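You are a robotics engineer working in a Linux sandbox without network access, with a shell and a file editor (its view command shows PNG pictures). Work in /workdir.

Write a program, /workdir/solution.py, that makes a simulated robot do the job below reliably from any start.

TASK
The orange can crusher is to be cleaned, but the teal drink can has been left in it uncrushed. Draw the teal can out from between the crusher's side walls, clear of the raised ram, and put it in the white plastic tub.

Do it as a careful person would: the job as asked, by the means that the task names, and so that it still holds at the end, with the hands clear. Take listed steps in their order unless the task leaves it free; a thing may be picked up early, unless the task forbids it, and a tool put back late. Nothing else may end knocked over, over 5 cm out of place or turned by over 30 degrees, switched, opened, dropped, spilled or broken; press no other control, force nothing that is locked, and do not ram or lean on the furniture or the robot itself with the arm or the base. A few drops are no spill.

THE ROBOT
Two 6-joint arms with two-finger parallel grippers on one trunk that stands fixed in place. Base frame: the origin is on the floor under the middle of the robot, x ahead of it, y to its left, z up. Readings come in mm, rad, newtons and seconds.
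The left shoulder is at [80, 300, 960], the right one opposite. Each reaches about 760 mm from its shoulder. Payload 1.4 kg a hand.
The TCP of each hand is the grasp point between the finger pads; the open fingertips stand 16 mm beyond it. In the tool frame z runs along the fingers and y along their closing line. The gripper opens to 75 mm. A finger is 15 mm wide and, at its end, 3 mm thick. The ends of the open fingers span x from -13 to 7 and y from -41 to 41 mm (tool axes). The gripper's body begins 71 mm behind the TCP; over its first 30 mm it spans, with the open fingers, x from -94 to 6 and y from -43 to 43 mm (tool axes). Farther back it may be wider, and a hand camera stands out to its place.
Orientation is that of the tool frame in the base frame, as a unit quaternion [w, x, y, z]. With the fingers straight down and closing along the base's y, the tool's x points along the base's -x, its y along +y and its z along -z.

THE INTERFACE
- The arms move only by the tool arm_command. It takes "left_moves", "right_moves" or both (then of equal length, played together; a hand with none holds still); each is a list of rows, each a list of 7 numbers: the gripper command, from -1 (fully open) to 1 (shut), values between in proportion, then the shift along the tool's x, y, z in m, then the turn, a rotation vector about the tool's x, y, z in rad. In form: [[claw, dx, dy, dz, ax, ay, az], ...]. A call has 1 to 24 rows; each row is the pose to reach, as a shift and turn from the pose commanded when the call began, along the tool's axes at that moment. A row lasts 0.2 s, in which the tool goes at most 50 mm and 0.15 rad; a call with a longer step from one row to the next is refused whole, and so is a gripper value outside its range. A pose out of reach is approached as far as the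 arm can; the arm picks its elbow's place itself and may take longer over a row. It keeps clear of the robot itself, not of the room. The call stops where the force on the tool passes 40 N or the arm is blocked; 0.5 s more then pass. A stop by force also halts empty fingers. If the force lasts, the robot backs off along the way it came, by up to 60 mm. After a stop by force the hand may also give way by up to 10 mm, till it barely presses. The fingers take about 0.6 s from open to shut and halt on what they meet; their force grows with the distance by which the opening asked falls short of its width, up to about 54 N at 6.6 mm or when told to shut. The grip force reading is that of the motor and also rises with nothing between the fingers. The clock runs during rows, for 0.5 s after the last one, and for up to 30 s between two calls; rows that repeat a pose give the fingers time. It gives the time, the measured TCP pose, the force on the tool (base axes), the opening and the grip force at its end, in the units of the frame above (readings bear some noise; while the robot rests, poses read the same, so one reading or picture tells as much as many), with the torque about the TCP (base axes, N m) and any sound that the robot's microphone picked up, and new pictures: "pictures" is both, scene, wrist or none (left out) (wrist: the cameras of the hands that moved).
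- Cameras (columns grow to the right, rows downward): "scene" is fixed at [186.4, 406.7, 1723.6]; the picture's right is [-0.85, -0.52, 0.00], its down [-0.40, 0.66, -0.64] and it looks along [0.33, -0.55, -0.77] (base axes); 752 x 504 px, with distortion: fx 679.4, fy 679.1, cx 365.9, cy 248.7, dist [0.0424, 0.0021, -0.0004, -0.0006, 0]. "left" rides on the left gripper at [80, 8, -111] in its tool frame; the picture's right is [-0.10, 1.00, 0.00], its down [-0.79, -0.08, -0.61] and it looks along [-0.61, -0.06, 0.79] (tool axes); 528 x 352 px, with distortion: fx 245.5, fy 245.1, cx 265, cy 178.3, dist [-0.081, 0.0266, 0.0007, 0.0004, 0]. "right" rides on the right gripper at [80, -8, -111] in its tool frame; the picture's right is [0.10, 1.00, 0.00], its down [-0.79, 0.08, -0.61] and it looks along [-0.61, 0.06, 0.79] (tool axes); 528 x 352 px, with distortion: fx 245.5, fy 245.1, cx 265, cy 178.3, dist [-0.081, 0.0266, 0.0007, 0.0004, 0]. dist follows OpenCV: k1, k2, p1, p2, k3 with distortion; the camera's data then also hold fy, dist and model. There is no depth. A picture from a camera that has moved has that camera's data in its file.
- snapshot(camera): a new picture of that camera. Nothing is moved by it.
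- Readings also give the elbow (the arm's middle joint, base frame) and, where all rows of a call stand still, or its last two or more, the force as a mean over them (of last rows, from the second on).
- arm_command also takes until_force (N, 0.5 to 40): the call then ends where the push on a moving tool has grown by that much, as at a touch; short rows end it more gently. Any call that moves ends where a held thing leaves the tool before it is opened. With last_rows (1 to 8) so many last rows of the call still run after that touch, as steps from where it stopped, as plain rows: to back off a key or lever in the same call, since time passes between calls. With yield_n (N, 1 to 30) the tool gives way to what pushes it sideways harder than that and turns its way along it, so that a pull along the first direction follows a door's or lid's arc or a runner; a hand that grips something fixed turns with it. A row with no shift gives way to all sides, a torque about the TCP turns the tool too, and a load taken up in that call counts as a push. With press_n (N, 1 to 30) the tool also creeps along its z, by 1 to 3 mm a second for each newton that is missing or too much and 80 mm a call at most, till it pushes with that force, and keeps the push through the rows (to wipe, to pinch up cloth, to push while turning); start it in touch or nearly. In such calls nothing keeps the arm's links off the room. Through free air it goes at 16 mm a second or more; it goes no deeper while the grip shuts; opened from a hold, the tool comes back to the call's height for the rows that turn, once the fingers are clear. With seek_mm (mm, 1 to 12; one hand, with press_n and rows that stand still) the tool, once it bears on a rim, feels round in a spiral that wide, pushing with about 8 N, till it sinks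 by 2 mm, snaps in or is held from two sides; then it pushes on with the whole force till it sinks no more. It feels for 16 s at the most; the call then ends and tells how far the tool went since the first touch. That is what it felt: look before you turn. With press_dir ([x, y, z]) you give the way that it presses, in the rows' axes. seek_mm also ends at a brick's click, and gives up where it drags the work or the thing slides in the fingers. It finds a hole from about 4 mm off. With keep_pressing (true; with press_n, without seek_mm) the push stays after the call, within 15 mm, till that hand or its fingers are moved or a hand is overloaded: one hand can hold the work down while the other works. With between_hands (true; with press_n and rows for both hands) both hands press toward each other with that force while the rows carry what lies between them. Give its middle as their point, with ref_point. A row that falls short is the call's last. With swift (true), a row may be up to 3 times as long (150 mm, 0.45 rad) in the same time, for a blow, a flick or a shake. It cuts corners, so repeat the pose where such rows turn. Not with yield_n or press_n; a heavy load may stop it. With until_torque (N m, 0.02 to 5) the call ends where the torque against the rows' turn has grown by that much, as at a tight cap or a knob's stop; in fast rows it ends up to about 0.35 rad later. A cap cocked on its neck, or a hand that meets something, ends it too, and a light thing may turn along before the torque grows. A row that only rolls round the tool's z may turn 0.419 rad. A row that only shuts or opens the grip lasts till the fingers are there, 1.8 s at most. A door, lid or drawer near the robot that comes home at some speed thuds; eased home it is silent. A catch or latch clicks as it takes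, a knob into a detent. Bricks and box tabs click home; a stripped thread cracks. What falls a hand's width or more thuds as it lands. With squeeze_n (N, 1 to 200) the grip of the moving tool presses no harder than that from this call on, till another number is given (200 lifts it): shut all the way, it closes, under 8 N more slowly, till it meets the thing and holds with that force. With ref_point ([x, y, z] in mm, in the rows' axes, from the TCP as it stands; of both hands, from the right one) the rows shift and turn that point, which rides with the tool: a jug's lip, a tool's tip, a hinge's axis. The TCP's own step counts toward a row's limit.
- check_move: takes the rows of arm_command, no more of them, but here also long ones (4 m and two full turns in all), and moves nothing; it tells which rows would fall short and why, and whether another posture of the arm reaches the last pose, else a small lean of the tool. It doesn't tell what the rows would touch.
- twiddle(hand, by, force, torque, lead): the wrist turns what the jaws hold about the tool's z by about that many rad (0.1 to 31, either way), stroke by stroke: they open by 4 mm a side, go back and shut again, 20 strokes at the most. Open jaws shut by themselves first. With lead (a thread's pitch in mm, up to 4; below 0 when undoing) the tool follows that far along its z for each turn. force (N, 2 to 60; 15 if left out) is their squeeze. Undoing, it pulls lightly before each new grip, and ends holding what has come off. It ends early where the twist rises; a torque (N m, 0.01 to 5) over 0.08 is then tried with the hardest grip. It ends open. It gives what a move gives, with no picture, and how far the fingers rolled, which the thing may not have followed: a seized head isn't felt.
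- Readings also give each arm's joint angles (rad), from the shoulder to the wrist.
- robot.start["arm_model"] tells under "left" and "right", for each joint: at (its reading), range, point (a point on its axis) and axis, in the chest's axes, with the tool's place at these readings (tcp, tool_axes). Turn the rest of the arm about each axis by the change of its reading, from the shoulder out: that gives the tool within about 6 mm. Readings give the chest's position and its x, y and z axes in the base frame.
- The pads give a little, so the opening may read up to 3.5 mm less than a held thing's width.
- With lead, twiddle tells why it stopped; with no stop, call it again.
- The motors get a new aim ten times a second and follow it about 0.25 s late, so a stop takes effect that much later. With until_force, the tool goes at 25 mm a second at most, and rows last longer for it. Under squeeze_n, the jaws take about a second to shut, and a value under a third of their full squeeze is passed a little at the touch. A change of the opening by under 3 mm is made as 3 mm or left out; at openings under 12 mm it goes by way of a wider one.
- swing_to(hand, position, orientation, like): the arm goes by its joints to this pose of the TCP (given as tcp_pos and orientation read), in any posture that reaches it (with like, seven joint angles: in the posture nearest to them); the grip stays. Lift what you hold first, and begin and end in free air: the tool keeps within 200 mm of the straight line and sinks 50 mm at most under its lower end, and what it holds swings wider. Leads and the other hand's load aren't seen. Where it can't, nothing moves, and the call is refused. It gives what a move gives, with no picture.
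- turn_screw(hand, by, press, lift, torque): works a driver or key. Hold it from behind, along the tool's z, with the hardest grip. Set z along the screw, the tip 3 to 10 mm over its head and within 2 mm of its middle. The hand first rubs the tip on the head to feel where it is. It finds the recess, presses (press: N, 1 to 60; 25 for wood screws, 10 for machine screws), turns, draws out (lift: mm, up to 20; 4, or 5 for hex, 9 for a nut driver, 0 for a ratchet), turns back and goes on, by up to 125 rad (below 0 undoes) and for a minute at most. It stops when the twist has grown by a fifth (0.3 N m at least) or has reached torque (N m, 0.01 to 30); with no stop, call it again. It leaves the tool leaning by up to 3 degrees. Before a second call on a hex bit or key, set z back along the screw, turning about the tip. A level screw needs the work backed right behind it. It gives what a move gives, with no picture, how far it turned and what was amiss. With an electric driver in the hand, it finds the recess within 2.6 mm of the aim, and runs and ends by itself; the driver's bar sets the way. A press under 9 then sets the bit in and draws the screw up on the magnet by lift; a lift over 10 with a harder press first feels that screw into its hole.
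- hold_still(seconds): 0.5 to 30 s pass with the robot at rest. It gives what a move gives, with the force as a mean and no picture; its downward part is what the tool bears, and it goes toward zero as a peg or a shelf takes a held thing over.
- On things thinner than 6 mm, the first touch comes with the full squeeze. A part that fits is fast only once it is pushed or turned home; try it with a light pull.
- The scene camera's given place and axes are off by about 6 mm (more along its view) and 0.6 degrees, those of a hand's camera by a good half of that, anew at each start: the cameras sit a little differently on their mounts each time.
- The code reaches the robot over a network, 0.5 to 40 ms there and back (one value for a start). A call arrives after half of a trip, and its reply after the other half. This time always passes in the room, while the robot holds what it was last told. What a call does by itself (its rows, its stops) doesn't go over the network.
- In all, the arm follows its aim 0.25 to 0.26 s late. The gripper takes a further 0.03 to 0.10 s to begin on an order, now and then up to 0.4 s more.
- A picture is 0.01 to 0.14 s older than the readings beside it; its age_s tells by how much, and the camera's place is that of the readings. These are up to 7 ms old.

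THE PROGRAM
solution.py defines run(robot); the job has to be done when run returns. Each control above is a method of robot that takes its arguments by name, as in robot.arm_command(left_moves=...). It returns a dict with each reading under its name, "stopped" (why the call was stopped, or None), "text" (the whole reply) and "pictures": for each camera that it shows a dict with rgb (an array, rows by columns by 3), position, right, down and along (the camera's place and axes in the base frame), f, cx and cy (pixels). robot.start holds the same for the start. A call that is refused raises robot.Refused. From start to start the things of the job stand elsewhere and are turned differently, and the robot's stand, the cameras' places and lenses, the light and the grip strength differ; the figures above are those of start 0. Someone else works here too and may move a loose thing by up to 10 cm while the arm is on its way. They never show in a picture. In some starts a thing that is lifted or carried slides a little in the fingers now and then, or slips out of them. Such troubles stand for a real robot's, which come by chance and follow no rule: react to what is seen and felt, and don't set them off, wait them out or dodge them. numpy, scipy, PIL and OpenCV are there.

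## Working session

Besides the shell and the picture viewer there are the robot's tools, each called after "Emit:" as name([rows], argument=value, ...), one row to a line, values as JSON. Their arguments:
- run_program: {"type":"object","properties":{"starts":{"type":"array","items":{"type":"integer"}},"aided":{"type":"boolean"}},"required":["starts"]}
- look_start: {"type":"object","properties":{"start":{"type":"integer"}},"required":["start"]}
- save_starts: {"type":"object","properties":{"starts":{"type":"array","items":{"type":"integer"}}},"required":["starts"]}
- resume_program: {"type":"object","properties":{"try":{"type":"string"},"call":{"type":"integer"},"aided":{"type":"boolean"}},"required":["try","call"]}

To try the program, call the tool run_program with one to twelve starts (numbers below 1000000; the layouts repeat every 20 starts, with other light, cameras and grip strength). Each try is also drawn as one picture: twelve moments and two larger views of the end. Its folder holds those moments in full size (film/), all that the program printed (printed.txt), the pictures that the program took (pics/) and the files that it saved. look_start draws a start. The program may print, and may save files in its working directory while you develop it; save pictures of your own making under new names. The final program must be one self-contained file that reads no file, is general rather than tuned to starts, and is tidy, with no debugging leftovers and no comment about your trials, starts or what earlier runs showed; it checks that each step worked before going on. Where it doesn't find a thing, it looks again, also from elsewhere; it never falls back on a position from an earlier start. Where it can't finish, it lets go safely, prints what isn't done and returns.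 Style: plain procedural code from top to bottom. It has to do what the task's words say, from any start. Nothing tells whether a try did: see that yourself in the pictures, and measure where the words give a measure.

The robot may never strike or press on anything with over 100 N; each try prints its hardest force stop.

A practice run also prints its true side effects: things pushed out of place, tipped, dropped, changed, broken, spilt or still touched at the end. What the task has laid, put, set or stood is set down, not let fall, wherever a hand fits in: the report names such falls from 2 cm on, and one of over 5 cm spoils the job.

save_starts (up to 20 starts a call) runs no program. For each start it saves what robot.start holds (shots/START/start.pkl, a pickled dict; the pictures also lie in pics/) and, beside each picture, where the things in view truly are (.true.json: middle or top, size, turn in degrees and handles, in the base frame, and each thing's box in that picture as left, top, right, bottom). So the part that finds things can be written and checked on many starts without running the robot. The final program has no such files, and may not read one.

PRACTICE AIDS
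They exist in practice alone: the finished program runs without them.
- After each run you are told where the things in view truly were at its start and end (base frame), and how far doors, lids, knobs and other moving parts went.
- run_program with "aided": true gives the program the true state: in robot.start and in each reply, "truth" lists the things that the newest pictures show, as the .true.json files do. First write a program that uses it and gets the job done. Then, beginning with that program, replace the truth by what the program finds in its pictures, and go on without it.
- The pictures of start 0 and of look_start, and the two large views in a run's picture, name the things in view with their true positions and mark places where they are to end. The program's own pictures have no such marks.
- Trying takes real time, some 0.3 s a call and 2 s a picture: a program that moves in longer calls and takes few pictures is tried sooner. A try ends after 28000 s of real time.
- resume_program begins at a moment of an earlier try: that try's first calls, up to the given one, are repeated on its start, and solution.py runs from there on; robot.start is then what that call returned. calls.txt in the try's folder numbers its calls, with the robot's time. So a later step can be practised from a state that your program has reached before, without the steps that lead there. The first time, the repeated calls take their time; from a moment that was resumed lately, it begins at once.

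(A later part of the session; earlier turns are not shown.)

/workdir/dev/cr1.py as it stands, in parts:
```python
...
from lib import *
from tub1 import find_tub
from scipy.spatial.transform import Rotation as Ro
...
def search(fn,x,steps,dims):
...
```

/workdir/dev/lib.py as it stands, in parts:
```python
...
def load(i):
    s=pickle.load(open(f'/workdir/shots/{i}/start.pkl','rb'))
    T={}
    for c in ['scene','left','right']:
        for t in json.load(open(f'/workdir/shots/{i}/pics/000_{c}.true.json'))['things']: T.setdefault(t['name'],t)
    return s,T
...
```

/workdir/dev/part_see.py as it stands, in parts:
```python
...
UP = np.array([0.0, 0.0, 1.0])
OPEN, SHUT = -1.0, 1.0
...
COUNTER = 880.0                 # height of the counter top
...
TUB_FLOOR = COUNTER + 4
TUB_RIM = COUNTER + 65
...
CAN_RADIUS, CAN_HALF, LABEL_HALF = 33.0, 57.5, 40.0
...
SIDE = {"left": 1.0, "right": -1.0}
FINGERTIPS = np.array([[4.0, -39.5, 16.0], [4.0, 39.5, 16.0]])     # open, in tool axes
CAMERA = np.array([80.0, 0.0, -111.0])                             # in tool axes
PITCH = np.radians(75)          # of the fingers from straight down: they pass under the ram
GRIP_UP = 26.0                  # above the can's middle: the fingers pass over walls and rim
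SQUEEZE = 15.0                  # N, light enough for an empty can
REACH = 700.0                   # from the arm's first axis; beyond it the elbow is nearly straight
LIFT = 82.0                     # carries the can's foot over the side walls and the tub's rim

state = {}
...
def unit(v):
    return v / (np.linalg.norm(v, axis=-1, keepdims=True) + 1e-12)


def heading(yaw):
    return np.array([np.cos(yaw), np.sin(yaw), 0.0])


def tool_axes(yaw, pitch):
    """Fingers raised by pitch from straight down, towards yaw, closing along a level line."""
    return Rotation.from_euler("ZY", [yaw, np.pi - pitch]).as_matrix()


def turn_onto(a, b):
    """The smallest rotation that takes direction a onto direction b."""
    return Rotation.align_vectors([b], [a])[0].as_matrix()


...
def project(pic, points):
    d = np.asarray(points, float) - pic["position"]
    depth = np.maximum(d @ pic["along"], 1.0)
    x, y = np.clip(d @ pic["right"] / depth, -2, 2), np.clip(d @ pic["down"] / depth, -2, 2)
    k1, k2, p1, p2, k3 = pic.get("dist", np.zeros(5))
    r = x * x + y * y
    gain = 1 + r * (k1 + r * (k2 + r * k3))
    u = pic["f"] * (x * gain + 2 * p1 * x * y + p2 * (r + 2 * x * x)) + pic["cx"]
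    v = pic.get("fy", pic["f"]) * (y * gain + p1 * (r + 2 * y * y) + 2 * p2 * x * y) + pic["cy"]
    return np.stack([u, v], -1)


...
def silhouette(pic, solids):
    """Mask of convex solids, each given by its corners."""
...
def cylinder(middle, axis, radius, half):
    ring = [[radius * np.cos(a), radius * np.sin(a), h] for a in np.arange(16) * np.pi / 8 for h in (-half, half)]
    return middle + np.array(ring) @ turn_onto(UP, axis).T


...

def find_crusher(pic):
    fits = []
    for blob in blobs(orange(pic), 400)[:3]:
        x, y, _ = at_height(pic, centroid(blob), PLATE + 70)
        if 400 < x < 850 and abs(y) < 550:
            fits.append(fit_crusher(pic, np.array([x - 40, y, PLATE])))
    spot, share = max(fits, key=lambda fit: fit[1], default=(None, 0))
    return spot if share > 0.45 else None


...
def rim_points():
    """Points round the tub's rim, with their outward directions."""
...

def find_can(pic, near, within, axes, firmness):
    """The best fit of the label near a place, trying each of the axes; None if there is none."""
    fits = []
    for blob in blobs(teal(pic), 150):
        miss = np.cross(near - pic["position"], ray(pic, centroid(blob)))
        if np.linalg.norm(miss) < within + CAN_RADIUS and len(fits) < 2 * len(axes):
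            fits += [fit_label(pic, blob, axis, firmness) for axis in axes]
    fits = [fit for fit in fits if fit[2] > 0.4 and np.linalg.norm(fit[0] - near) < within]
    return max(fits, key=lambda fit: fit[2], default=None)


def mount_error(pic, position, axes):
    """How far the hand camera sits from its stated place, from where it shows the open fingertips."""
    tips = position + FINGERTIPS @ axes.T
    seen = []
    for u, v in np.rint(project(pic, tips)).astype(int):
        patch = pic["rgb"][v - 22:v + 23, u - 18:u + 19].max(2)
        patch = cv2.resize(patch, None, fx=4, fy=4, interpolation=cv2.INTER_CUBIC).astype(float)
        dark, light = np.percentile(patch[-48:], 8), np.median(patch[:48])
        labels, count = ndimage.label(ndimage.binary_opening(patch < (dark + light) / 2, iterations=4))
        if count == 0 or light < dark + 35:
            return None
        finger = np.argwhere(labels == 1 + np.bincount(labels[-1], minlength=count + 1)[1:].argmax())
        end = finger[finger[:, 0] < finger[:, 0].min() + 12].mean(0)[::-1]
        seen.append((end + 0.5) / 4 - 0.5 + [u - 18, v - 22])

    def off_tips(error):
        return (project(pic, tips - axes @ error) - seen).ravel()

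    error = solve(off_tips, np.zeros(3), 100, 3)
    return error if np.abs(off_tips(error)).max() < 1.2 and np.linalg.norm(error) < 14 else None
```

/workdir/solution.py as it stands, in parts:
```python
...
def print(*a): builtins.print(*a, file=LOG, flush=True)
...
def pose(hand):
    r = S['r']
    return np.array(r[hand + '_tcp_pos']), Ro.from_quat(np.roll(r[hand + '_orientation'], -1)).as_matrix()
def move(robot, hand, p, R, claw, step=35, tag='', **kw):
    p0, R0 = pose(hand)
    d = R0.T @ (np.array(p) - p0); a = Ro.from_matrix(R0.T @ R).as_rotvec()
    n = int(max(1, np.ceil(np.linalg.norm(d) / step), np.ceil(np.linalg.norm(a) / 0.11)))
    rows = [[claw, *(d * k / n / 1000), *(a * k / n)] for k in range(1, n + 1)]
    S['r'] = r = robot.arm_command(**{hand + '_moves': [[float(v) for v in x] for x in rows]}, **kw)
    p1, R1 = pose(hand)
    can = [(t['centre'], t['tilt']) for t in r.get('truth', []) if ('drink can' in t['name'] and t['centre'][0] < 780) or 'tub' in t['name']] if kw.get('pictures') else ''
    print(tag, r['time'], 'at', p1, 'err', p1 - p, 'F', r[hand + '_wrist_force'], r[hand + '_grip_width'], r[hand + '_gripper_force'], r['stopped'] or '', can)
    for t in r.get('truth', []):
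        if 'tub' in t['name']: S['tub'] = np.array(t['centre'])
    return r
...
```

```bash
cd /workdir; cat > dev/q1.py <<'EOF'
import sys,glob,re; sys.path.insert(0,'/workdir/dev')
from lib import *
np.set_printoptions(precision=1,suppress=True,linewidth=200)
for i in range(20):
    s,T=load(i); c=np.array([v for k,v in T.items() if k in('empty drink can','spent can')][0]['centre']); t=np.array(T['food tub']['centre'])
    o='%2d can %s tub %s yaw %4d rL %d rR(can) %d cam %s'%(i,c[:2],t[:2],T['food tub']['yaw'],np.linalg.norm(t[:2]-[60,300]),np.linalg.norm(c[:2]-[60,-300]),s['pictures']['scene']['position'].round())
    f=glob.glob(f'runs/004_start{i}/log.txt')
    if f:
        L=open(f[0]).read().splitlines()
        def at(tag): return np.array(re.search(r'at \[(.*?)\]',[l for l in L if l.startswith(tag)][-1]).group(1).split(),float)
        def tr(tag): return np.array(re.search(r'\(\[(.*?)\]',[l for l in L if l.startswith(tag)][-1]).group(1).split(','),float)
        o+=' | dz %.0f  err grasp %s hover %s'%(at('down')[2]-at('d0')[2]+6,(tr('draw')-at('draw')).round(),(tr('hover')-at('hover')).round())
    print(o)
m=s['arm_model']['left']; print({k:np.array(v).round(2).tolist() for k,v in m.items()})
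print([k for k in s])
EOF
python3 dev/q1.py
```

```text
 0 can [515. 180.] tub [ 545. -135.] yaw  -64 rL 651 rR(can) 661 cam [ 186.  407. 1724.]
 1 can [515. 180.] tub [ 606. -163.] yaw  135 rL 715 rR(can) 661 cam [  81.  390. 1668.] | dz 14  err grasp [  7.   3. -36.] hover [  6.   2. -39.]
 2 can [515. 230.] tub [564. -95.] yaw -175 rL 640 rR(can) 698 cam [-166. -778. 1718.] | dz 2  err grasp [ -3.   1. -30.] hover [ -2.   3. -32.]
 3 can [565. 180.] tub [ 607. -167.] yaw   50 rL 719 rR(can) 696 cam [ 232.  467. 1692.] | dz 4  err grasp [-12.  -3. -12.] hover [-7. -9. 23.]
 4 can [515. 180.] tub [ 600. -167.] yaw   93 rL 713 rR(can) 661 cam [ 109.  395. 1688.] | dz 8  err grasp [ -6.   1. -27.] hover [ -5.   5. -32.]
 5 can [515. 180.] tub [ 631. -138.] yaw  -13 rL 719 rR(can) 661 cam [ 431. -667. 1545.] | dz 8  err grasp [  0.   3. -37.] hover [  1.   7. -41.]
 6 can [515. 130.] tub [ 570. -214.] yaw  124 rL 724 rR(can) 626 cam [  79. -330. 1722.] | dz 7  err grasp [ -3.   3. -36.] hover [ -5.   9. -52.]
 7 can [515. 180.] tub [ 638. -165.] yaw   66 rL 741 rR(can) 661 cam [ 486.  501. 1726.] | dz 6  err grasp [  0.   4. -40.] hover [ -1.  12. -46.]
 8 can [565. 230.] tub [ 633. -114.] yaw  180 rL 706 rR(can) 732 cam [ 482. -606. 1632.]
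 9 can [515. 180.] tub [ 559. -142.] yaw -134 rL 666 rR(can) 661 cam [ 615.  588. 1614.] | dz 2  err grasp [  1.   4. -40.] hover [  5.   2. -44.]
10 can [515. 180.] tub [ 573. -151.] yaw  -58 rL 683 rR(can) 661 cam [ 337. -649. 1547.] | dz 8  err grasp [  4.   1. -28.] hover [  4.  -2. -35.]
11 can [565. 180.] tub [ 675. -133.] yaw -129 rL 752 rR(can) 696 cam [ 384.  473. 1745.] | dz 10  err grasp [  4.   1. -32.] hover [ -0.   4. -64.]
12 can [515. 180.] tub [ 546. -130.] yaw  148 rL 648 rR(can) 661 cam [ 135. -352. 1728.] | dz 6  err grasp [-26.  -3.  -8.] hover [-20.   6. -12.]
13 can [515. 230.] tub [623. -84.] yaw  -49 rL 681 rR(can) 698 cam [ 146.  387. 1751.] | dz 3  err grasp [  5.   3. -39.] hover [  6.   2. -43.]
14 can [565. 230.] tub [ 617. -120.] yaw   -6 rL 697 rR(can) 732 cam [ 706. -971. 1704.]
15 can [515. 180.] tub [ 628. -142.] yaw  165 rL 719 rR(can) 661 cam [ 602.  508. 1710.]
16 can [515. 130.] tub [ 604. -211.] yaw   20 rL 746 rR(can) 626 cam [ 272. -674. 1485.]
17 can [515. 180.] tub [ 552. -160.] yaw  -33 rL 673 rR(can) 661 cam [ 221. -444. 1713.]
18 can [515. 230.] tub [ 603. -114.] yaw  -70 rL 682 rR(can) 698 cam [ 118. -494. 1655.]
19 can [515. 130.] tub [ 570. -210.] yaw  -56 rL 721 rR(can) 626 cam [ 664.  534. 1682.]Traceback (most recent call last):
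  File "/workdir/dev/q1.py", line 14, in <module>
    m=s['arm_model']['left']; print({k:np.array(v).round(2).tolist() for k,v in m.items()})
                                       ~~~~~~~~~~~~~~~~~^^^
numpy._core._exceptions._UFuncOutputCastingError: Cannot cast ufunc 'multiply' output from dtype('float64') to dtype('bool') with casting rule 'same_kind'
```

```bash
cd /workdir; python3 - <<'EOF'
import sys; sys.path.insert(0,'dev')
from lib import *
s,T=load(0); m=s['arm_model']['left']
for k,v in m.items(): print(k,v)
print([k for k in s]); print({k:type(v).__name__ for k,v in s['pictures']['left'].items()})
EOF
cat > dev/part_act.py <<'EOF'


# ---------------------------------------------------------------- moving

def pose(hand):
    reading = state["reading"]
    turn = Rotation.from_quat(np.roll(reading[hand + "_orientation"], -1))
    return np.array(reading[hand + "_tcp_pos"], float), turn.as_matrix()


def arm_base(hand):
    return np.array([60.0, 300.0 * SIDE[hand], 960.0])


def bearing(hand, place):
    """Direction and distance of a place from the arm's first axis."""
    x, y = place[:2] - arm_base(hand)[:2]
    return np.arctan2(y, x), np.hypot(x, y)


def play(robot, hand, steps, **options):
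    """Send rows to one arm; False if they were stopped."""
    rows = [[state["claw"][hand], *map(float, step)] for step in steps]
    state["reading"] = robot.arm_command(**{hand + "_moves": rows}, **options)
    return not state["reading"]["stopped"]


def shift(robot, hand, by, turn=np.zeros(3), pace=28, **options):
    """Shift and turn a hand along the base's axes, easing in and out."""
    axes = pose(hand)[1]
    count = np.clip(np.ceil(max(np.linalg.norm(by) / pace, np.linalg.norm(turn) / 0.08)), 2, 24)
    shares = (1 - np.cos(np.arange(1, count + 1) * np.pi / count)) / 2
    return play(robot, hand, np.outer(shares, np.r_[by @ axes / 1000, turn @ axes]), **options)


def go(robot, hand, position, axes, **options):
    now, now_axes = pose(hand)
    return shift(robot, hand, position - now, Rotation.from_matrix(axes @ now_axes.T).as_rotvec(), **options)


def grip(robot, hand, claw, **options):
    state["claw"][hand] = claw
    play(robot, hand, np.zeros((2, 6)), squeeze_n=SQUEEZE, **options)


def holding(hand):
    return state["claw"][hand] == SHUT and 52 < state["reading"][hand + "_grip_width"] < 71


def rest(robot, hand, aside):
    """Keep a hand short of the counter, either ahead of its shoulder or out to the side."""
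    if aside:
        position, axes = [270, 480 * SIDE[hand], 930], tool_axes(0.7 * SIDE[hand], 0.2)
    else:
        position, axes = [330, 300 * SIDE[hand], 960], tool_axes(0, 0.7)
    if not go(robot, hand, np.array(position), axes):
        raise RuntimeError(f"the {hand} arm is blocked")


def withdraw(robot, hand):
    """Open the fingers, draw them off backwards and bring the hand to rest."""
    grip(robot, hand, OPEN)
    shift(robot, hand, 25 * UP - 60 * pose(hand)[1][:, 2], pace=12)
    position, axes = pose(hand)
    yaw, distance = bearing(hand, position)
    if position[0] > 400:
        target = position - max(distance - 400, 0) * heading(yaw)
        go(robot, hand, np.r_[target[:2], max(position[2], COUNTER + 160)], axes)
    rest(robot, hand, hand == "right")


# ---------------------------------------------------------------- looking

def picture(robot, camera):
    """The camera's picture from the last reading, or a new one if that had none."""
    pictures = state["reading"].get("pictures") or {}
    pic = dict(pictures.get(camera) or robot.snapshot(camera=camera)["pictures"][camera])
    for key in ("position", "right", "down", "along"):
        pic[key] = np.array(pic[key], float)
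    if state["mount"].get(camera):
        pic["position"] += pose(camera)[1] @ np.median(state["mount"][camera], 0)
    return pic


def arms_in(pic):
    """Mask of the arms in a picture from the scene camera."""
    links = []
    for hand in SIDE:
        position, axes = pose(hand)
        joints = [arm_base(hand), np.array(state["reading"][hand + "_elbow"]), position - WRIST * axes[:, 2]]
        for a, b in zip(joints, joints[1:]):
            links.append(cylinder((a + b) / 2, unit(b - a), 45, np.linalg.norm(b - a) / 2 + 30))
    return silhouette(pic, links)


def find_tub(pic, least):
    """The middle of the tub's rim and its turn; None if less of the rim than least is seen."""
    places, scores, yaws = match_rim(pic, arms_in(pic))
    best = np.unravel_index(scores.argmax(), scores.shape)
    return (places[best], yaws[best]) if scores[best] > least else None


# ---------------------------------------------------------------- taking the can

def close_in(robot, hand, middle, yaw):
    """Steer the open fingers round a standing can, with a look at every step.

    Gives the can's middle and axis as this arm sees them, or None.
    """
    axis, drift, sightings = UP, np.zeros(3), []
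    for _ in range(3 * len(GAPS)):
        gap = GAPS[len(sightings)]
        tilt = turn_onto(UP, axis)
        position = middle + drift + tilt @ (GRIP_UP * UP - gap * heading(yaw))
        if not go(robot, hand, position, tilt @ tool_axes(yaw, PITCH), pace=28 if gap > 100 else 10, pictures="wrist"):
            return None
        if gap > 60:
            error = mount_error(state["reading"]["pictures"][hand], *pose(hand))
            if error is not None:
                state["mount"][hand].append(error)
        seen = find_can(picture(robot, hand), middle, 140, [axis], 0.05 if gap > 100 else 0.5)
        if seen is None or seen[1][2] < 0.9:
            return None
        moved = np.linalg.norm(seen[0] - middle) > (16 if sightings else 45)
        middle, axis, drift = seen[0], seen[1], np.zeros(3)
        if moved:
            shift(robot, hand, (gap - GAPS[0]) * heading(yaw))
            sightings = []
        elif gap == 0:
            return middle, axis
        else:
            sightings.append(middle)
        if len(sightings) > 2:
            across = heading(yaw + np.pi / 2)
            slope = (middle - sightings[-3]) @ across / (GAPS[len(sightings) - 3] - gap)
            drift = np.clip(slope, -0.08, 0.08) * gap * across
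    return None


def take(robot, hand, foot, yaw):
    """Grip the can that stands at foot and note how it sits in the hand; False if that fails."""
    seen = close_in(robot, hand, foot + CAN_HALF * UP, yaw)
    if seen is None:
        return False
    middle, axis = seen
    grip(robot, hand, SHUT)
    position, axes = pose(hand)
    error = middle - foot - CAN_HALF * UP
    if np.linalg.norm(error[:2]) > 35:
        error[:2] = 0
    state["held"] = {"middle": (middle - position) @ axes * [1, 0, 1], "axis": axis @ axes, "error": error,
                     "axes": Rotation.from_euler("z", -yaw).as_matrix() @ axes}
    return holding(hand)


def check_hold(robot, hand):
    """See whether the can has slid in the fingers; False if it is gone."""
    if not holding(hand):
        return False
    held = state["held"]
    position, axes = pose(hand)
    seen = find_can(picture(robot, hand), position + axes @ held["middle"], 30, [axes @ held["axis"]], 0.2)
    if seen is not None:
        held["middle"], held["axis"] = (seen[0] - position) @ axes * [1, 0, 1], seen[1] @ axes
    return True


def draw_out(robot, hand, crusher):
    """Ease the can off the plate and draw it straight out of the crusher's open front."""
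    start, axes = pose(hand)
    middle = start + axes @ state["held"]["middle"] - state["held"]["error"]
    out = max(middle[0] - crusher[0] + DRAW, 0)
    if not shift(robot, hand, 18 * UP, pace=8):
        return False
    return shift(robot, hand, -out * heading(0), pace=12) and holding(hand)


# ---------------------------------------------------------------- carrying and setting down

def pose_over(hand, foot):
    """The hand's pose that brings the can's foot to a place given as the scene camera sees it."""
    held = state["held"]
    foot = foot + held["error"]
    axes = Rotation.from_euler("z", bearing(hand, foot)[0]).as_matrix() @ held["axes"]
    upright = abs((axes @ held["axis"])[2])
    depth = CAN_HALF * upright + (CAN_RADIUS - 7 * upright) * np.sqrt(max(1 - upright ** 2, 0))
    return foot + depth * UP - axes @ held["middle"], axes


def carry(robot, hand, place, **options):
    """Carry the can over a place, high enough to clear the tub's rim; False if it is lost or stopped."""
    arrived = go(robot, hand, *pose_over(hand, np.r_[place[:2], CARRY]), pace=20, **options)
    return arrived and holding(hand)


def place_in_tub(hand, tub):
    """Where to stand the can: short of the tub's middle, so the hand camera passes outside the rim.

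    None if this hand doesn't reach that far.
    """
    middle, turn = tub
    yaw, distance = bearing(hand, middle + state["held"]["error"])
    rim = (rim_points()[0] @ heading(yaw - turn)[:2]).max()
    short = max(0.7 * (rim - 85), distance - REACH, 0)
    return np.r_[(middle - short * heading(yaw))[:2], TUB_FLOOR] if short < 0.7 * (rim - 65) else None


def set_down(robot, hand, foot):
    """Lower the can till the hand no longer follows, then take the push off; False if it lands high."""
    position, axes = pose_over(hand, foot)
    unfollowed = 0.0
    for _ in range(16):
        before = pose(hand)[0]
        by = position - before
        by[2] = -np.clip(-by[2] - 14, 8, 22)
        if not shift(robot, hand, by, pace=6) or not holding(hand):
            return False
        height = pose(hand)[0][2] - position[2]
        unfollowed = max(unfollowed / (1 if before[2] - pose(hand)[0][2] < 3 else 3) + pose(hand)[0][2] - before[2] - by[2], 0)
        if unfollowed > (14 if height < 25 else 34):
            break
    else:
        return False
    shift(robot, hand, unfollowed * UP, pace=8)
    return height < 25


def deliver(robot, hand, crusher):
    """Carry the held can to the tub, or to the counter if the tub is out of reach, and stand it there.

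    Gives where it stands, or None.
    """
    position, axes = pose(hand)
    height = pose_over(hand, CARRY * UP)[0][2]
    if not go(robot, hand, np.r_[position[:2], height], axes, pace=16, pictures="both"):
        return None
    lookout = pose(hand)
    for _ in range(4):
        if not check_hold(robot, hand):
            return None
        state["tub"] = find_tub(picture(robot, "scene"), 0.45) or state["tub"]
        foot = place_in_tub(hand, state["tub"])
        between = foot is None
        if between:
            foot = np.array([crusher[0] + 10, crusher[1] - 130, COUNTER])
        if not carry(robot, hand, foot, pictures="both") or not check_hold(robot, hand):
            return None
        tub = find_tub(picture(robot, "scene"), 0.22)
        if between or tub is not None and np.linalg.norm(tub[0] - state["tub"][0]) < 14:
            if set_down(robot, hand, foot):
                return foot
            if not holding(hand) or not carry(robot, hand, foot):
                return None
        go(robot, hand, *lookout, pictures="both")
    return None


# ---------------------------------------------------------------- the job

def run(robot):
    state.update(reading=robot.start, claw={hand: OPEN for hand in SIDE}, mount={hand: [] for hand in SIDE})
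    rest(robot, "right", True)
    rest(robot, "left", False)
    scene = picture(robot, "scene")
    crusher, state["tub"] = find_crusher(scene), find_tub(scene, 0.45)
    foot = None
    if take(robot, "left", crusher, 0.0) and draw_out(robot, "left", crusher):
        foot = deliver(robot, "left", crusher)
    withdraw(robot, "left")
    if foot is not None and foot[2] == COUNTER:
        if take(robot, "right", foot, bearing("right", foot)[0]):
            foot = deliver(robot, "right", crusher)
        withdraw(robot, "right")
    picture(robot, "scene")
    if foot is None:
        print("Not done")
        for hand in SIDE:
            go(robot, hand, np.array([350, 150 * SIDE[hand], 1130]), tool_axes(-0.3 * SIDE[hand], 0.4), pictures="wrist")
            rest(robot, hand, True)
        picture(robot, "scene")
EOF
python3 - <<'EOF'
p='/workdir/dev/part_see.py'; s=open(p).read()
s=s.replace('''CAMERA = np.array([80.0, 0.0, -111.0])                             # in tool axes
''','''WRIST = 186.0                   # behind the TCP
''')
s=s.replace('''LIFT = 82.0                     # carries the can's foot over the side walls and the tub's rim
''','''GAPS = (150, 105, 70, 42, 22, 0)    # before the can, where the hand stops to look
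DRAW = 62.0                     # takes the whole can out from between the side walls
CARRY = TUB_RIM + 26            # height of the can's foot on its way
''')
s=s.replace('''    d = np.asarray(points, float) - pic["position"]''','''    d = points - pic["position"]''')
open(p,'w').write(s)
EOF
cat > dev/part_dbg.py <<'EOF'


# ======== development logging ========
import time as _time
np.set_printoptions(precision=1, suppress=True, linewidth=200)
_LOG = open("log.txt", "w")
def _log(*a): print(*a, file=_LOG, flush=True)
def _fmt(v):
    if isinstance(v, (tuple, list)): return "(" + " ".join(_fmt(x) for x in v) + ")"
    if isinstance(v, np.ndarray):
        if v.size > 9: return "<%s>" % (v.shape,)
        return np.array2string(v, precision=2 if np.abs(v).max() <= 1.001 else 1).replace("\n", "")
    if isinstance(v, (float, np.floating)): return "%.2f" % v
    if isinstance(v, dict): return "{" + " ".join(k + ":" + _fmt(x) for k, x in v.items() if k in ("middle", "axis", "error")) + "}"
    return str(v)
def _wrap(name, enter=False):
    if name not in globals(): return
    f = globals()[name]
    def g(*a, **k):
        if enter: _log("##", name, *[_fmt(x) for x in a[1:]])
        r = f(*a, **k)
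        _log("   >", name, _fmt(r), _fmt(state.get("held")) if name in ("take", "check_hold") else "")
        return r
    globals()[name] = g
for _n in ("find_can", "find_crusher", "find_tub", "mount_error", "check_hold", "place_in_tub", "spot_can", "locate_can", "choose_grasp", "in_tub"): _wrap(_n)
for _n in ("take", "draw_out", "deliver", "set_down", "withdraw"): _wrap(_n, True)
_match = match_rim
def match_rim(pic, hidden):
    p, s, y = _match(pic, hidden)
    b = np.unravel_index(s.argmax(), s.shape); far = np.linalg.norm(p - p[b], axis=-1) > 30
    _log("   > rim %.2f next %.2f" % (s[b], s[far].max()), p[b][:2])
    _im = pic["rgb"].copy(); _im[hidden] //= 2
    if _SAVE: cv2.imwrite("mask_%03d.jpg" % _Spy.n, _im[..., ::-1])
    return p, s, y
_SAVE = True
class _Spy:
    n = 0
    def __init__(self, robot): self._r = robot
    def __getattr__(self, name):
        v = getattr(self._r, name)
        if name not in ("arm_command", "snapshot", "swing_to", "check_move", "hold_still"): return v
        def g(**k):
            r = v(**k); _Spy.n += 1
            o = "%d %s" % (_Spy.n, "" if name == "arm_command" else name)
            for h in SIDE:
                if h + "_moves" in k and name == "arm_command":
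                    rows = k[h + "_moves"]; by = pose(h)[1] @ np.array(rows[-1][1:4]) * 1000
                    o += " %s t%.1f by %s at %s miss %s F %s w %.1f/%.0f" % (h[0], r["time"], by, np.array(r[h + "_tcp_pos"]), np.array(r[h + "_tcp_pos"]) - pose(h)[0] - by, np.array(r[h + "_wrist_force"]).round(), r[h + "_grip_width"], r[h + "_gripper_force"])
            if r.get("stopped"): o += " STOP " + str(r["stopped"])
            if name == "check_move": o += " " + r["text"][:300]
            for l in r.get("text", "").splitlines():
                if "sound" in l or "heard" in l: o += " | " + l
            if r.get("pictures"):
                for t in r.get("truth", []):
                    if t["name"] in ("empty drink can", "spent can", "food tub") and t["centre"][0] < 830: o += " T:%s %s %s" % (t["name"][-3:], t["centre"], t["tilt"])
            _log(o)
            return r
        return g
_run = run
def run(robot):
    _run(_Spy(robot))
EOF
cat > dev/build.sh <<'EOF'
#!/bin/bash
cd /workdir
if [ "$1" = dbg ]; then cat dev/part_see.py dev/part_act.py dev/part_dbg.py > solution.py; else cat dev/part_see.py dev/part_act.py > solution.py; fi
python3 -m py_compile solution.py && python3 -m pyflakes solution.py 2>/dev/null; wc -l solution.py; rm -rf __pycache__
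EOF
chmod +x dev/build.sh; dev/build.sh dbg
```

```text
at [-0.00541, 0.4667, 0.0, 1.62734, 1.04371, 1.56172, -0.00436]
range [[-2.58309, 3.01942], [-1.53589, 2.05949], [0.0, 0.0], [0.03491, 3.05433], [-1.53589, 1.53589], [0.03491, 3.10669], [-2.05949, 2.05949]]
point [[60.0, 300.0, -40.9], [80.0, 300.1, 0.0], [80.0, 300.1, 0.0], [198.8, 300.7, 235.8], [441.0, 302.0, 165.3], [480.8, 302.2, 91.5], [441.4, 301.7, 56.0]]
axis [[0.0, 0.0, -1.0], [-0.0053, 1.0, 0.0], [0.0, 0.0, 0.0], [-0.0053, 1.0, 0.0], [-0.0053, 1.0, 0.0], [1.0, 0.0053, 0.0038], [-0.0039, 0.0091, 1.0]]
slides [False, False, False, False, False, False, False]
tcp [397.9, 300.5, -75.1]
tool_axes [[-1.0, -0.0009, -0.0039], [-0.0009, 1.0, -0.0091], [0.0039, -0.0091, -1.0]]
['stopped', 'text', 'time', 'left_tcp_pos', 'left_orientation', 'left_wrist_force', 'left_moment', 'left_grip_width', 'left_gripper_force', 'left_joint angles', 'left_elbow', 'right_tcp_pos', 'right_orientation', 'right_wrist_force', 'right_moment', 'right_grip_width', 'right_gripper_force', 'right_joint angles', 'right_elbow', 'chest position', 'chest axes', 'pictures', 'arm_model']
{'position': 'ndarray', 'right': 'ndarray', 'down': 'ndarray', 'along': 'ndarray', 'f': 'float', 'cx': 'float', 'cy': 'float', 'fy': 'float', 'dist': 'ndarray', 'model': 'str', 'age_s': 'float', 'rgb': 'ndarray'}
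679 solution.py
```

```bash
cd /workdir; python3 - <<'EOF'
p='/workdir/dev/part_see.py'; s=open(p).read()
s=s.replace('''WRIST = 186.0                   # behind the TCP
''','''WRIST = np.array([-44.0, 0.0, -240.0])                             # in tool axes
PALM = np.array([-44.0, 0.0, -100.0])
''')
open(p,'w').write(s)
p='/workdir/dev/part_act.py'; s=open(p).read()
s=s.replace('''np.array(state["reading"][hand + "_elbow"]), position - WRIST * axes[:, 2]]''','''np.array(state["reading"][hand + "_elbow"]),
                  position + axes @ WRIST, position + axes @ PALM]''')
open(p,'w').write(s)
EOF
dev/build.sh dbg
```

```text
681 solution.py
```

Emit:
run_program(starts=[21,27], aided=true)

```text
start 21: the program ran to its end; ended at 70 s after 31 calls; force stops 0; side effects: spent can on the floor; picture: runs/005_start21/film.png
truly, at the start (base frame, mm): empty drink can middle [515.0, 180.0, 947.0], turned 0.0 degrees; food tub middle [606.0, -163.0, 912.0], turned 135.0 degrees; empty tonic bottle middle [550.0, -451.0, 970.0], turned 118.0 degrees; bottle crusher stop button middle [536.0, 500.0, 820.0], slid to -0.0 (shut 0.0, open 4.0); bottle crusher crush button middle [536.0, 580.0, 820.0], slid to -0.0 (shut 0.0, open 4.0); can crusher lever middle [524.0, 180.0, 1168.0], turned to -0.0 degrees (shut 0.0, open 95.0); bottle crusher lid middle [671.0, 620.0, 940.0], turned to -0.0 degrees (shut 0.0, open 95.0); empty ale bottle middle [828.0, -346.0, 992.0], turned -28.0 degrees
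truly, at the end (base frame, mm): food tub middle [606.0, -163.0, 912.0], turned 135.0 degrees; empty tonic bottle middle [550.0, -451.0, 970.0], turned 118.0 degrees; bottle crusher stop button middle [536.0, 500.0, 820.0], slid to -0.0 (shut 0.0, open 4.0); bottle crusher lid middle [671.0, 620.0, 940.0], turned to -0.0 degrees (shut 0.0, open 95.0)
truly, parts that move: bottle crusher stop button slides from 0 (shut) to 4 (open) mm: -0 at the start, -0 to -0 on the way, -0 at the end; bottle crusher crush button slides from 0 (shut) to 4 (open) mm: -0 at the start, -0 to -0 on the way, -0 at the end; can crusher lever turns from 0 (shut) to 95 (open) degrees: -0 at the start, -0 to -0 on the way, -0 at the end; bottle crusher lid turns from 0 (shut) to 95 (open) degrees: -0 at the start, -0 to -0 on the way, -0 at the end
Not done

start 27: the program ran to its end; ended at 78 s after 52 calls; force stops 0; side effects: none; picture: runs/005_start27/film.png
truly, at the start (base frame, mm): empty drink can middle [515.0, 180.0, 947.0], turned 0.0 degrees; food tub middle [638.0, -165.0, 912.0], turned 66.0 degrees; empty tonic bottle middle [550.0, -451.0, 970.0], turned 118.0 degrees; bottle crusher stop button middle [536.0, 500.0, 820.0], slid to -0.0 (shut 0.0, open 4.0); bottle crusher crush button middle [536.0, 580.0, 820.0], slid to -0.0 (shut 0.0, open 4.0); can crusher lever middle [524.0, 180.0, 1168.0], turned to -0.0 degrees (shut 0.0, open 95.0); bottle crusher lid middle [671.0, 620.0, 940.0], turned to -0.0 degrees (shut 0.0, open 95.0); empty ale bottle middle [828.0, -346.0, 992.0], turned -28.0 degrees
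truly, at the end (base frame, mm): empty drink can middle [617.0, -160.0, 941.0], turned -51.0 degrees; food tub middle [638.0, -165.0, 912.0], turned 65.0 degrees; empty tonic bottle middle [550.0, -451.0, 970.0], turned 118.0 degrees; can crusher lever middle [524.0, 180.0, 1168.0], turned to -0.0 degrees (shut 0.0, open 95.0); bottle crusher stop button middle [536.0, 500.0, 820.0], slid to -0.0 (shut 0.0, open 4.0); bottle crusher crush button middle [536.0, 580.0, 820.0], slid to -0.0 (shut 0.0, open 4.0)
truly, parts that move: bottle crusher stop button slides from 0 (shut) to 4 (open) mm: -0 at the start, -0 to -0 on the way, -0 at the end; bottle crusher crush button slides from 0 (shut) to 4 (open) mm: -0 at the start, -0 to -0 on the way, -0 at the end; can crusher lever turns from 0 (shut) to 95 (open) degrees: -0 at the start, -0 to -0 on the way, -0 at the end; bottle crusher lid turns from 0 (shut) to 95 (open) degrees: -0 at the start, -0 to -0 on the way, -0 at the end
```

```bash
cd /workdir; cut -c1-230 runs/005_start21/log.txt; cat runs/005_start21/printed.txt | tail -5
```

```text
1  r t2.6 by [-124.2 -179.2   45.6] at [ 270.5 -480.1  927.5] miss [ 0.5 -0.1 -2.5] F [ 2.  0. -0.] w 75.0/0
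2  l t4.9 by [-68.1  -0.1  74.7] at [329.8 299.4 960.4] miss [-0.2 -0.6  0.4] F [ 1. -0.  2.] w 75.0/0
3 snapshot T:can [515.0, 180.0, 947.0] 0 T:tub [606.0, -163.0, 912.0] 0
   > find_crusher [517.1 170.  890. ] 
   > rim 0.80 next 0.42 [ 610. -176.]
   > find_tub ([ 610. -176.  945.] 2.36) 
## take left [517.1 170.  890. ] 0.00
4  l t7.3 by [  37.3 -129.4   13.1] at [368.9 170.4 975.5] miss [1.8 0.4 2. ] F [1. 1. 3.] w 75.0/0 T:can [515.0, 180.0, 947.0] 0 T:tub [606.0, -163.0, 912.0] 0
   > mount_error [ 0.1 -3.4 -3.4] 
   > find_can ([513.4 177.  958.3] [-0.02 -0.01  1.  ] 0.93) 
5  l t8.2 by [39.   6.4  6.6] at [403.8 178.1 976.8] miss [-4.1  1.3 -5.3] F [-4.  1. -0.] w 75.0/0 T:can [515.0, 180.0, 947.0] 0 T:tub [606.0, -163.0, 912.0] 0
   > mount_error [ 0.3 -3.1 -3.5] 
   > find_can ([515.1 179.9 958.5] [-0.02 -0.01  1.  ] 0.95) 
6  l t9.8 by [40.8  1.5  6.2] at [443.6 179.7 984.3] miss [-1.   0.1  1.3] F [-3.  1. -1.] w 75.0/0 T:can [515.0, 180.0, 947.0] 0 T:tub [606.0, -163.0, 912.0] 0
   > mount_error [ 0.5 -3.4 -3.4] 
   > find_can ([514.4 180.4 957.6] [-0.02 -0.02  1.  ] 0.95) 
7  l t11.0 by [28.3  3.4 -1.6] at [471.3 182.5 982. ] miss [-0.6 -0.6 -0.7] F [-7.  2.  0.] w 75.0/0 T:can [515.0, 180.0, 947.0] 0 T:tub [606.0, -163.0, 912.0] 0
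   > find_can ([514.8 180.1 957.2] [-0.03 -0.02  1.  ] 0.93) 
8  l t12.2 by [20.7 -2.7  0.6] at [492.  179.5 983.3] miss [-0.  -0.3  0.7] F [-3.  1.  0.] w 75.0/0 T:can [515.0, 180.0, 947.0] 0 T:tub [606.0, -163.0, 912.0] 0
   > find_can ([514.4 180.  956.9] [-0.03 -0.01  1.  ] 0.96) 
9  l t13.4 by [21.7 -0.  -0.4] at [515.5 177.6 987.3] miss [ 1.8 -1.9  4.4] F [-4.  1. -0.] w 75.0/0 T:can [515.0, 180.0, 947.0] 0 T:tub [606.0, -163.0, 912.0] 0
   > find_can ([514.9 180.2 956.2] [-0.02 -0.02  1.  ] 0.95) 
10  l t15.3 by [0. 0. 0.] at [515.2 177.9 986.9] miss [-0.3  0.3 -0.4] F [-2. -0.  1.] w 63.8/12
   > take True {middle:[30.   0.   6.5] axis:[-0.97 -0.01 -0.24] error:[-2.2 10.2  8.7]}
## draw_out left [517.1 170.  890. ]
11  l t16.4 by [ 0.  0. 18.] at [516.3 178.4 994.5] miss [  1.1   0.5 -10.4] F [ 0. -0. -2.] w 63.8/12
12  l t18.2 by [-62.   0.  -0.] at [ 459.4  179.6 1002.9] miss [5.1 1.2 8.4] F [ 4. -1. -0.] w 63.6/12
   > draw_out True 
## deliver left [517.1 170.  890. ]
13  l t19.7 by [ 0.  -0.  65.7] at [ 457.   180.6 1060.7] miss [-2.4  1.  -7.9] F [-0. -1. -3.] w 63.6/12 T:can [454.0, 183.0, 1021.0] 3 T:tub [606.0, -163.0, 912.0] 0
   > find_can ([ 455.   181.1 1030.2] [ 0.01 -0.03  1.  ] 0.73) 
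   > check_hold True {middle:[30.1 -0.   5.4] axis:[-0.97 -0.01 -0.23] error:[-2.2 10.2  8.7]}
   > rim 0.78 next 0.41 [ 610. -176.]
   > find_tub ([ 610. -176.  945.] 2.36) 
   > place_in_tub [ 595.4 -163.6  884. ] 
14  l t24.1 by [ 137.1 -335.2    7.5] at [ 596.7 -152.  1088.1] miss [ 2.6  2.6 19.9] F [-8.  8. -3.] w 63.4/11 T:can [595.0, -143.0, 1043.0] 4 T:tub [606.0, -163.0, 912.0] 0
   > find_can ([ 594.  -148.9 1055.5] [-0.   -0.02  1.  ] 0.59) 
   > check_hold True {middle:[32.7  0.   2.3] axis:[-0.98 -0.01 -0.18] error:[-2.2 10.2  8.7]}
   > rim 0.30 next 0.26 [ 568. -164.]
   > find_tub ([ 568. -164.  945.] 0.26) 
15  l t27.4 by [-139.7  332.6  -27.4] at [ 460.2  176.5 1057.8] miss [ 3.2 -4.1 -2.9] F [ 2. -1. -1.] w 63.4/11 T:can [453.0, 178.0, 1016.0] 6 T:tub [606.0, -163.0, 912.0] 0
   > find_can ([ 454.8  177.8 1025. ] [ 0.07 -0.04  1.  ] 0.81) 
   > check_hold True {middle:[33.2 -0.   2.7] axis:[-0.99 -0.   -0.17] error:[-2.2 10.2  8.7]}
   > rim 0.78 next 0.41 [ 610. -176.]
   > find_tub ([ 610. -176.  945.] 2.36) 
   > place_in_tub [ 595.4 -163.6  884. ] 
16  l t31.9 by [ 136.4 -333.2   13.6] at [ 600.5 -149.5 1079.6] miss [3.9 7.2 8.2] F [-7.  6. -2.] w 63.4/10 T:can [598.0, -141.0, 1035.0] 5 T:tub [606.0, -163.0, 912.0] 0
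   > find_can ([ 597.4 -146.2 1047.2] [ 0.02 -0.02  1.  ] 0.56) 
   > check_hold True {middle:[32.7  0.   2.4] axis:[-0.98 -0.01 -0.18] error:[-2.2 10.2  8.7]}
   > rim 0.29 next 0.26 [ 564. -162.]
   > find_tub ([ 564. -162.  945.] 0.16) 
17  l t35.3 by [-143.5  330.1  -18.9] at [ 460.5  175.8 1059.6] miss [ 3.5 -4.8 -1.1] F [ 3. -2.  0.] w 63.4/10 T:can [451.0, 178.0, 1017.0] 10 T:tub [606.0, -163.0, 912.0] 0
   > find_can ([ 452.3  177.6 1026. ] [ 0.13 -0.05  0.99] 0.74) 
   > check_hold True {middle:[34.6  0.   0. ] axis:[-0.99 -0.   -0.11] error:[-2.2 10.2  8.7]}
   > rim 0.79 next 0.41 [ 610. -176.]
   > find_tub ([ 610. -176.  945.] 2.36) 
   > place_in_tub [ 595.4 -163.6  884. ] 
18  l t40.0 by [ 138.3 -334.5   14. ] at [ 601.2 -151.  1078.9] miss [2.4 7.7 5.3] F [-2.  1. -1.] w 62.8/14 T:can [593.0, -138.0, 1030.0] 10 T:tub [606.0, -163.0, 912.0] 0
   > find_can ([ 592.8 -143.6 1042.8] [ 0.09 -0.08  0.99] 0.50) 
   > check_hold True {middle:[37.6  0.  -3.4] axis:[-1.   -0.   -0.09] error:[-2.2 10.2  8.7]}
   > rim 0.29 next 0.26 [ 564. -162.]
   > find_tub ([ 564. -162.  945.] 0.16) 
19  l t43.4 by [-144.2  331.6  -18.2] at [ 460.9  175.2 1061.6] miss [ 3.9 -5.4  0.9] F [ 3. -2.  0.] w 62.8/15 T:can [447.0, 177.0, 1017.0] 11 T:tub [606.0, -163.0, 912.0] 0
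   > find_can ([ 450.3  176.3 1026.1] [ 0.13 -0.03  0.99] 0.53) 
   > check_hold True {middle:[37.1 -0.  -1.7] axis:[-0.99  0.01 -0.11] error:[-2.2 10.2  8.7]}
   > rim 0.78 next 0.40 [ 610. -176.]
   > find_tub ([ 610. -176.  945.] 2.36) 
   > place_in_tub [ 595.4 -163.6  884. ] 
20  l t47.9 by [ 139.6 -335.3   13.9] at [ 601.2 -153.  1080.9] miss [0.7 7.1 5.4] F [-12.  10.  -5.] w 62.8/14 T:can [593.0, -140.0, 1033.0] 10 T:tub [606.0, -163.0, 912.0] 0
   > find_can ([ 592.7 -145.6 1044.8] [ 0.09 -0.08  0.99] 0.49) 
   > check_hold True {middle:[37.6  0.  -3.4] axis:[-1.   -0.   -0.09] error:[-2.2 10.2  8.7]}
   > rim 0.30 next 0.25 [ 568. -164.]
   > find_tub ([ 568. -164.  945.] 0.26) 
21  l t51.3 by [-144.2  333.6  -20.2] at [ 459.4  175.8 1058.8] miss [ 2.4 -4.8 -1.9] F [ 3. -3.  1.] w 62.8/14 T:can [446.0, 178.0, 1014.0] 11 T:tub [606.0, -163.0, 912.0] 0
   > deliver None 
## withdraw left
22  l t52.5 by [0. 0. 0.] at [ 459.2  175.9 1058.9] miss [-0.2  0.1  0.1] F [ 2. -2. -0.] w 74.8/0 | heard: thud
23  l t54.2 by [-58.3   0.9  39.3] at [ 401.2  179.7 1094.4] miss [ 0.3  2.9 -3.8] F [ 3. -2. -0.] w 74.8/0
24  l t55.1 by [0. 0. 0.] at [ 401.4  179.8 1095.2] miss [0.2 0.1 0.8] F [ 2.  1. -1.] w 74.8/0
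25  l t57.2 by [ -71.4  120.2 -135.2] at [332.4 299.4 968.2] miss [ 2.4 -0.6  8.2] F [-0. -1.  1.] w 74.8/0
   > withdraw None 
26 snapshot T:can [752.0, 84.0, 33.0] 90 T:tub [606.0, -163.0, 912.0] 0
27  l t59.5 by [  17.6 -149.4  161.8] at [ 351.1  155.3 1120. ] miss [  1.1   5.3 -10. ] F [-5.  3. -8.] w 74.8/0 T:tub [606.0, -163.0, 912.0] 0
28  l t62.8 by [ -81.1  324.7 -190. ] at [270.4 477.2 932.4] miss [ 0.4 -2.8  2.4] F [ 2. -0.  2.] w 74.8/0
29  r t66.1 by [ 79.6 330.5 202. ] at [ 346.8 -157.2 1124.3] miss [-3.2 -7.2 -5.7] F [-4. -3. -6.] w 75.0/0 T:tub [606.0, -163.0, 912.0] 0
30  r t69.5 by [ -76.8 -322.8 -194.3] at [ 271.6 -480.5  935.3] miss [ 1.6 -0.5  5.3] F [0. 2. 1.] w 75.0/0
31 snapshot T:tub [606.0, -163.0, 912.0] 0
Not done
```

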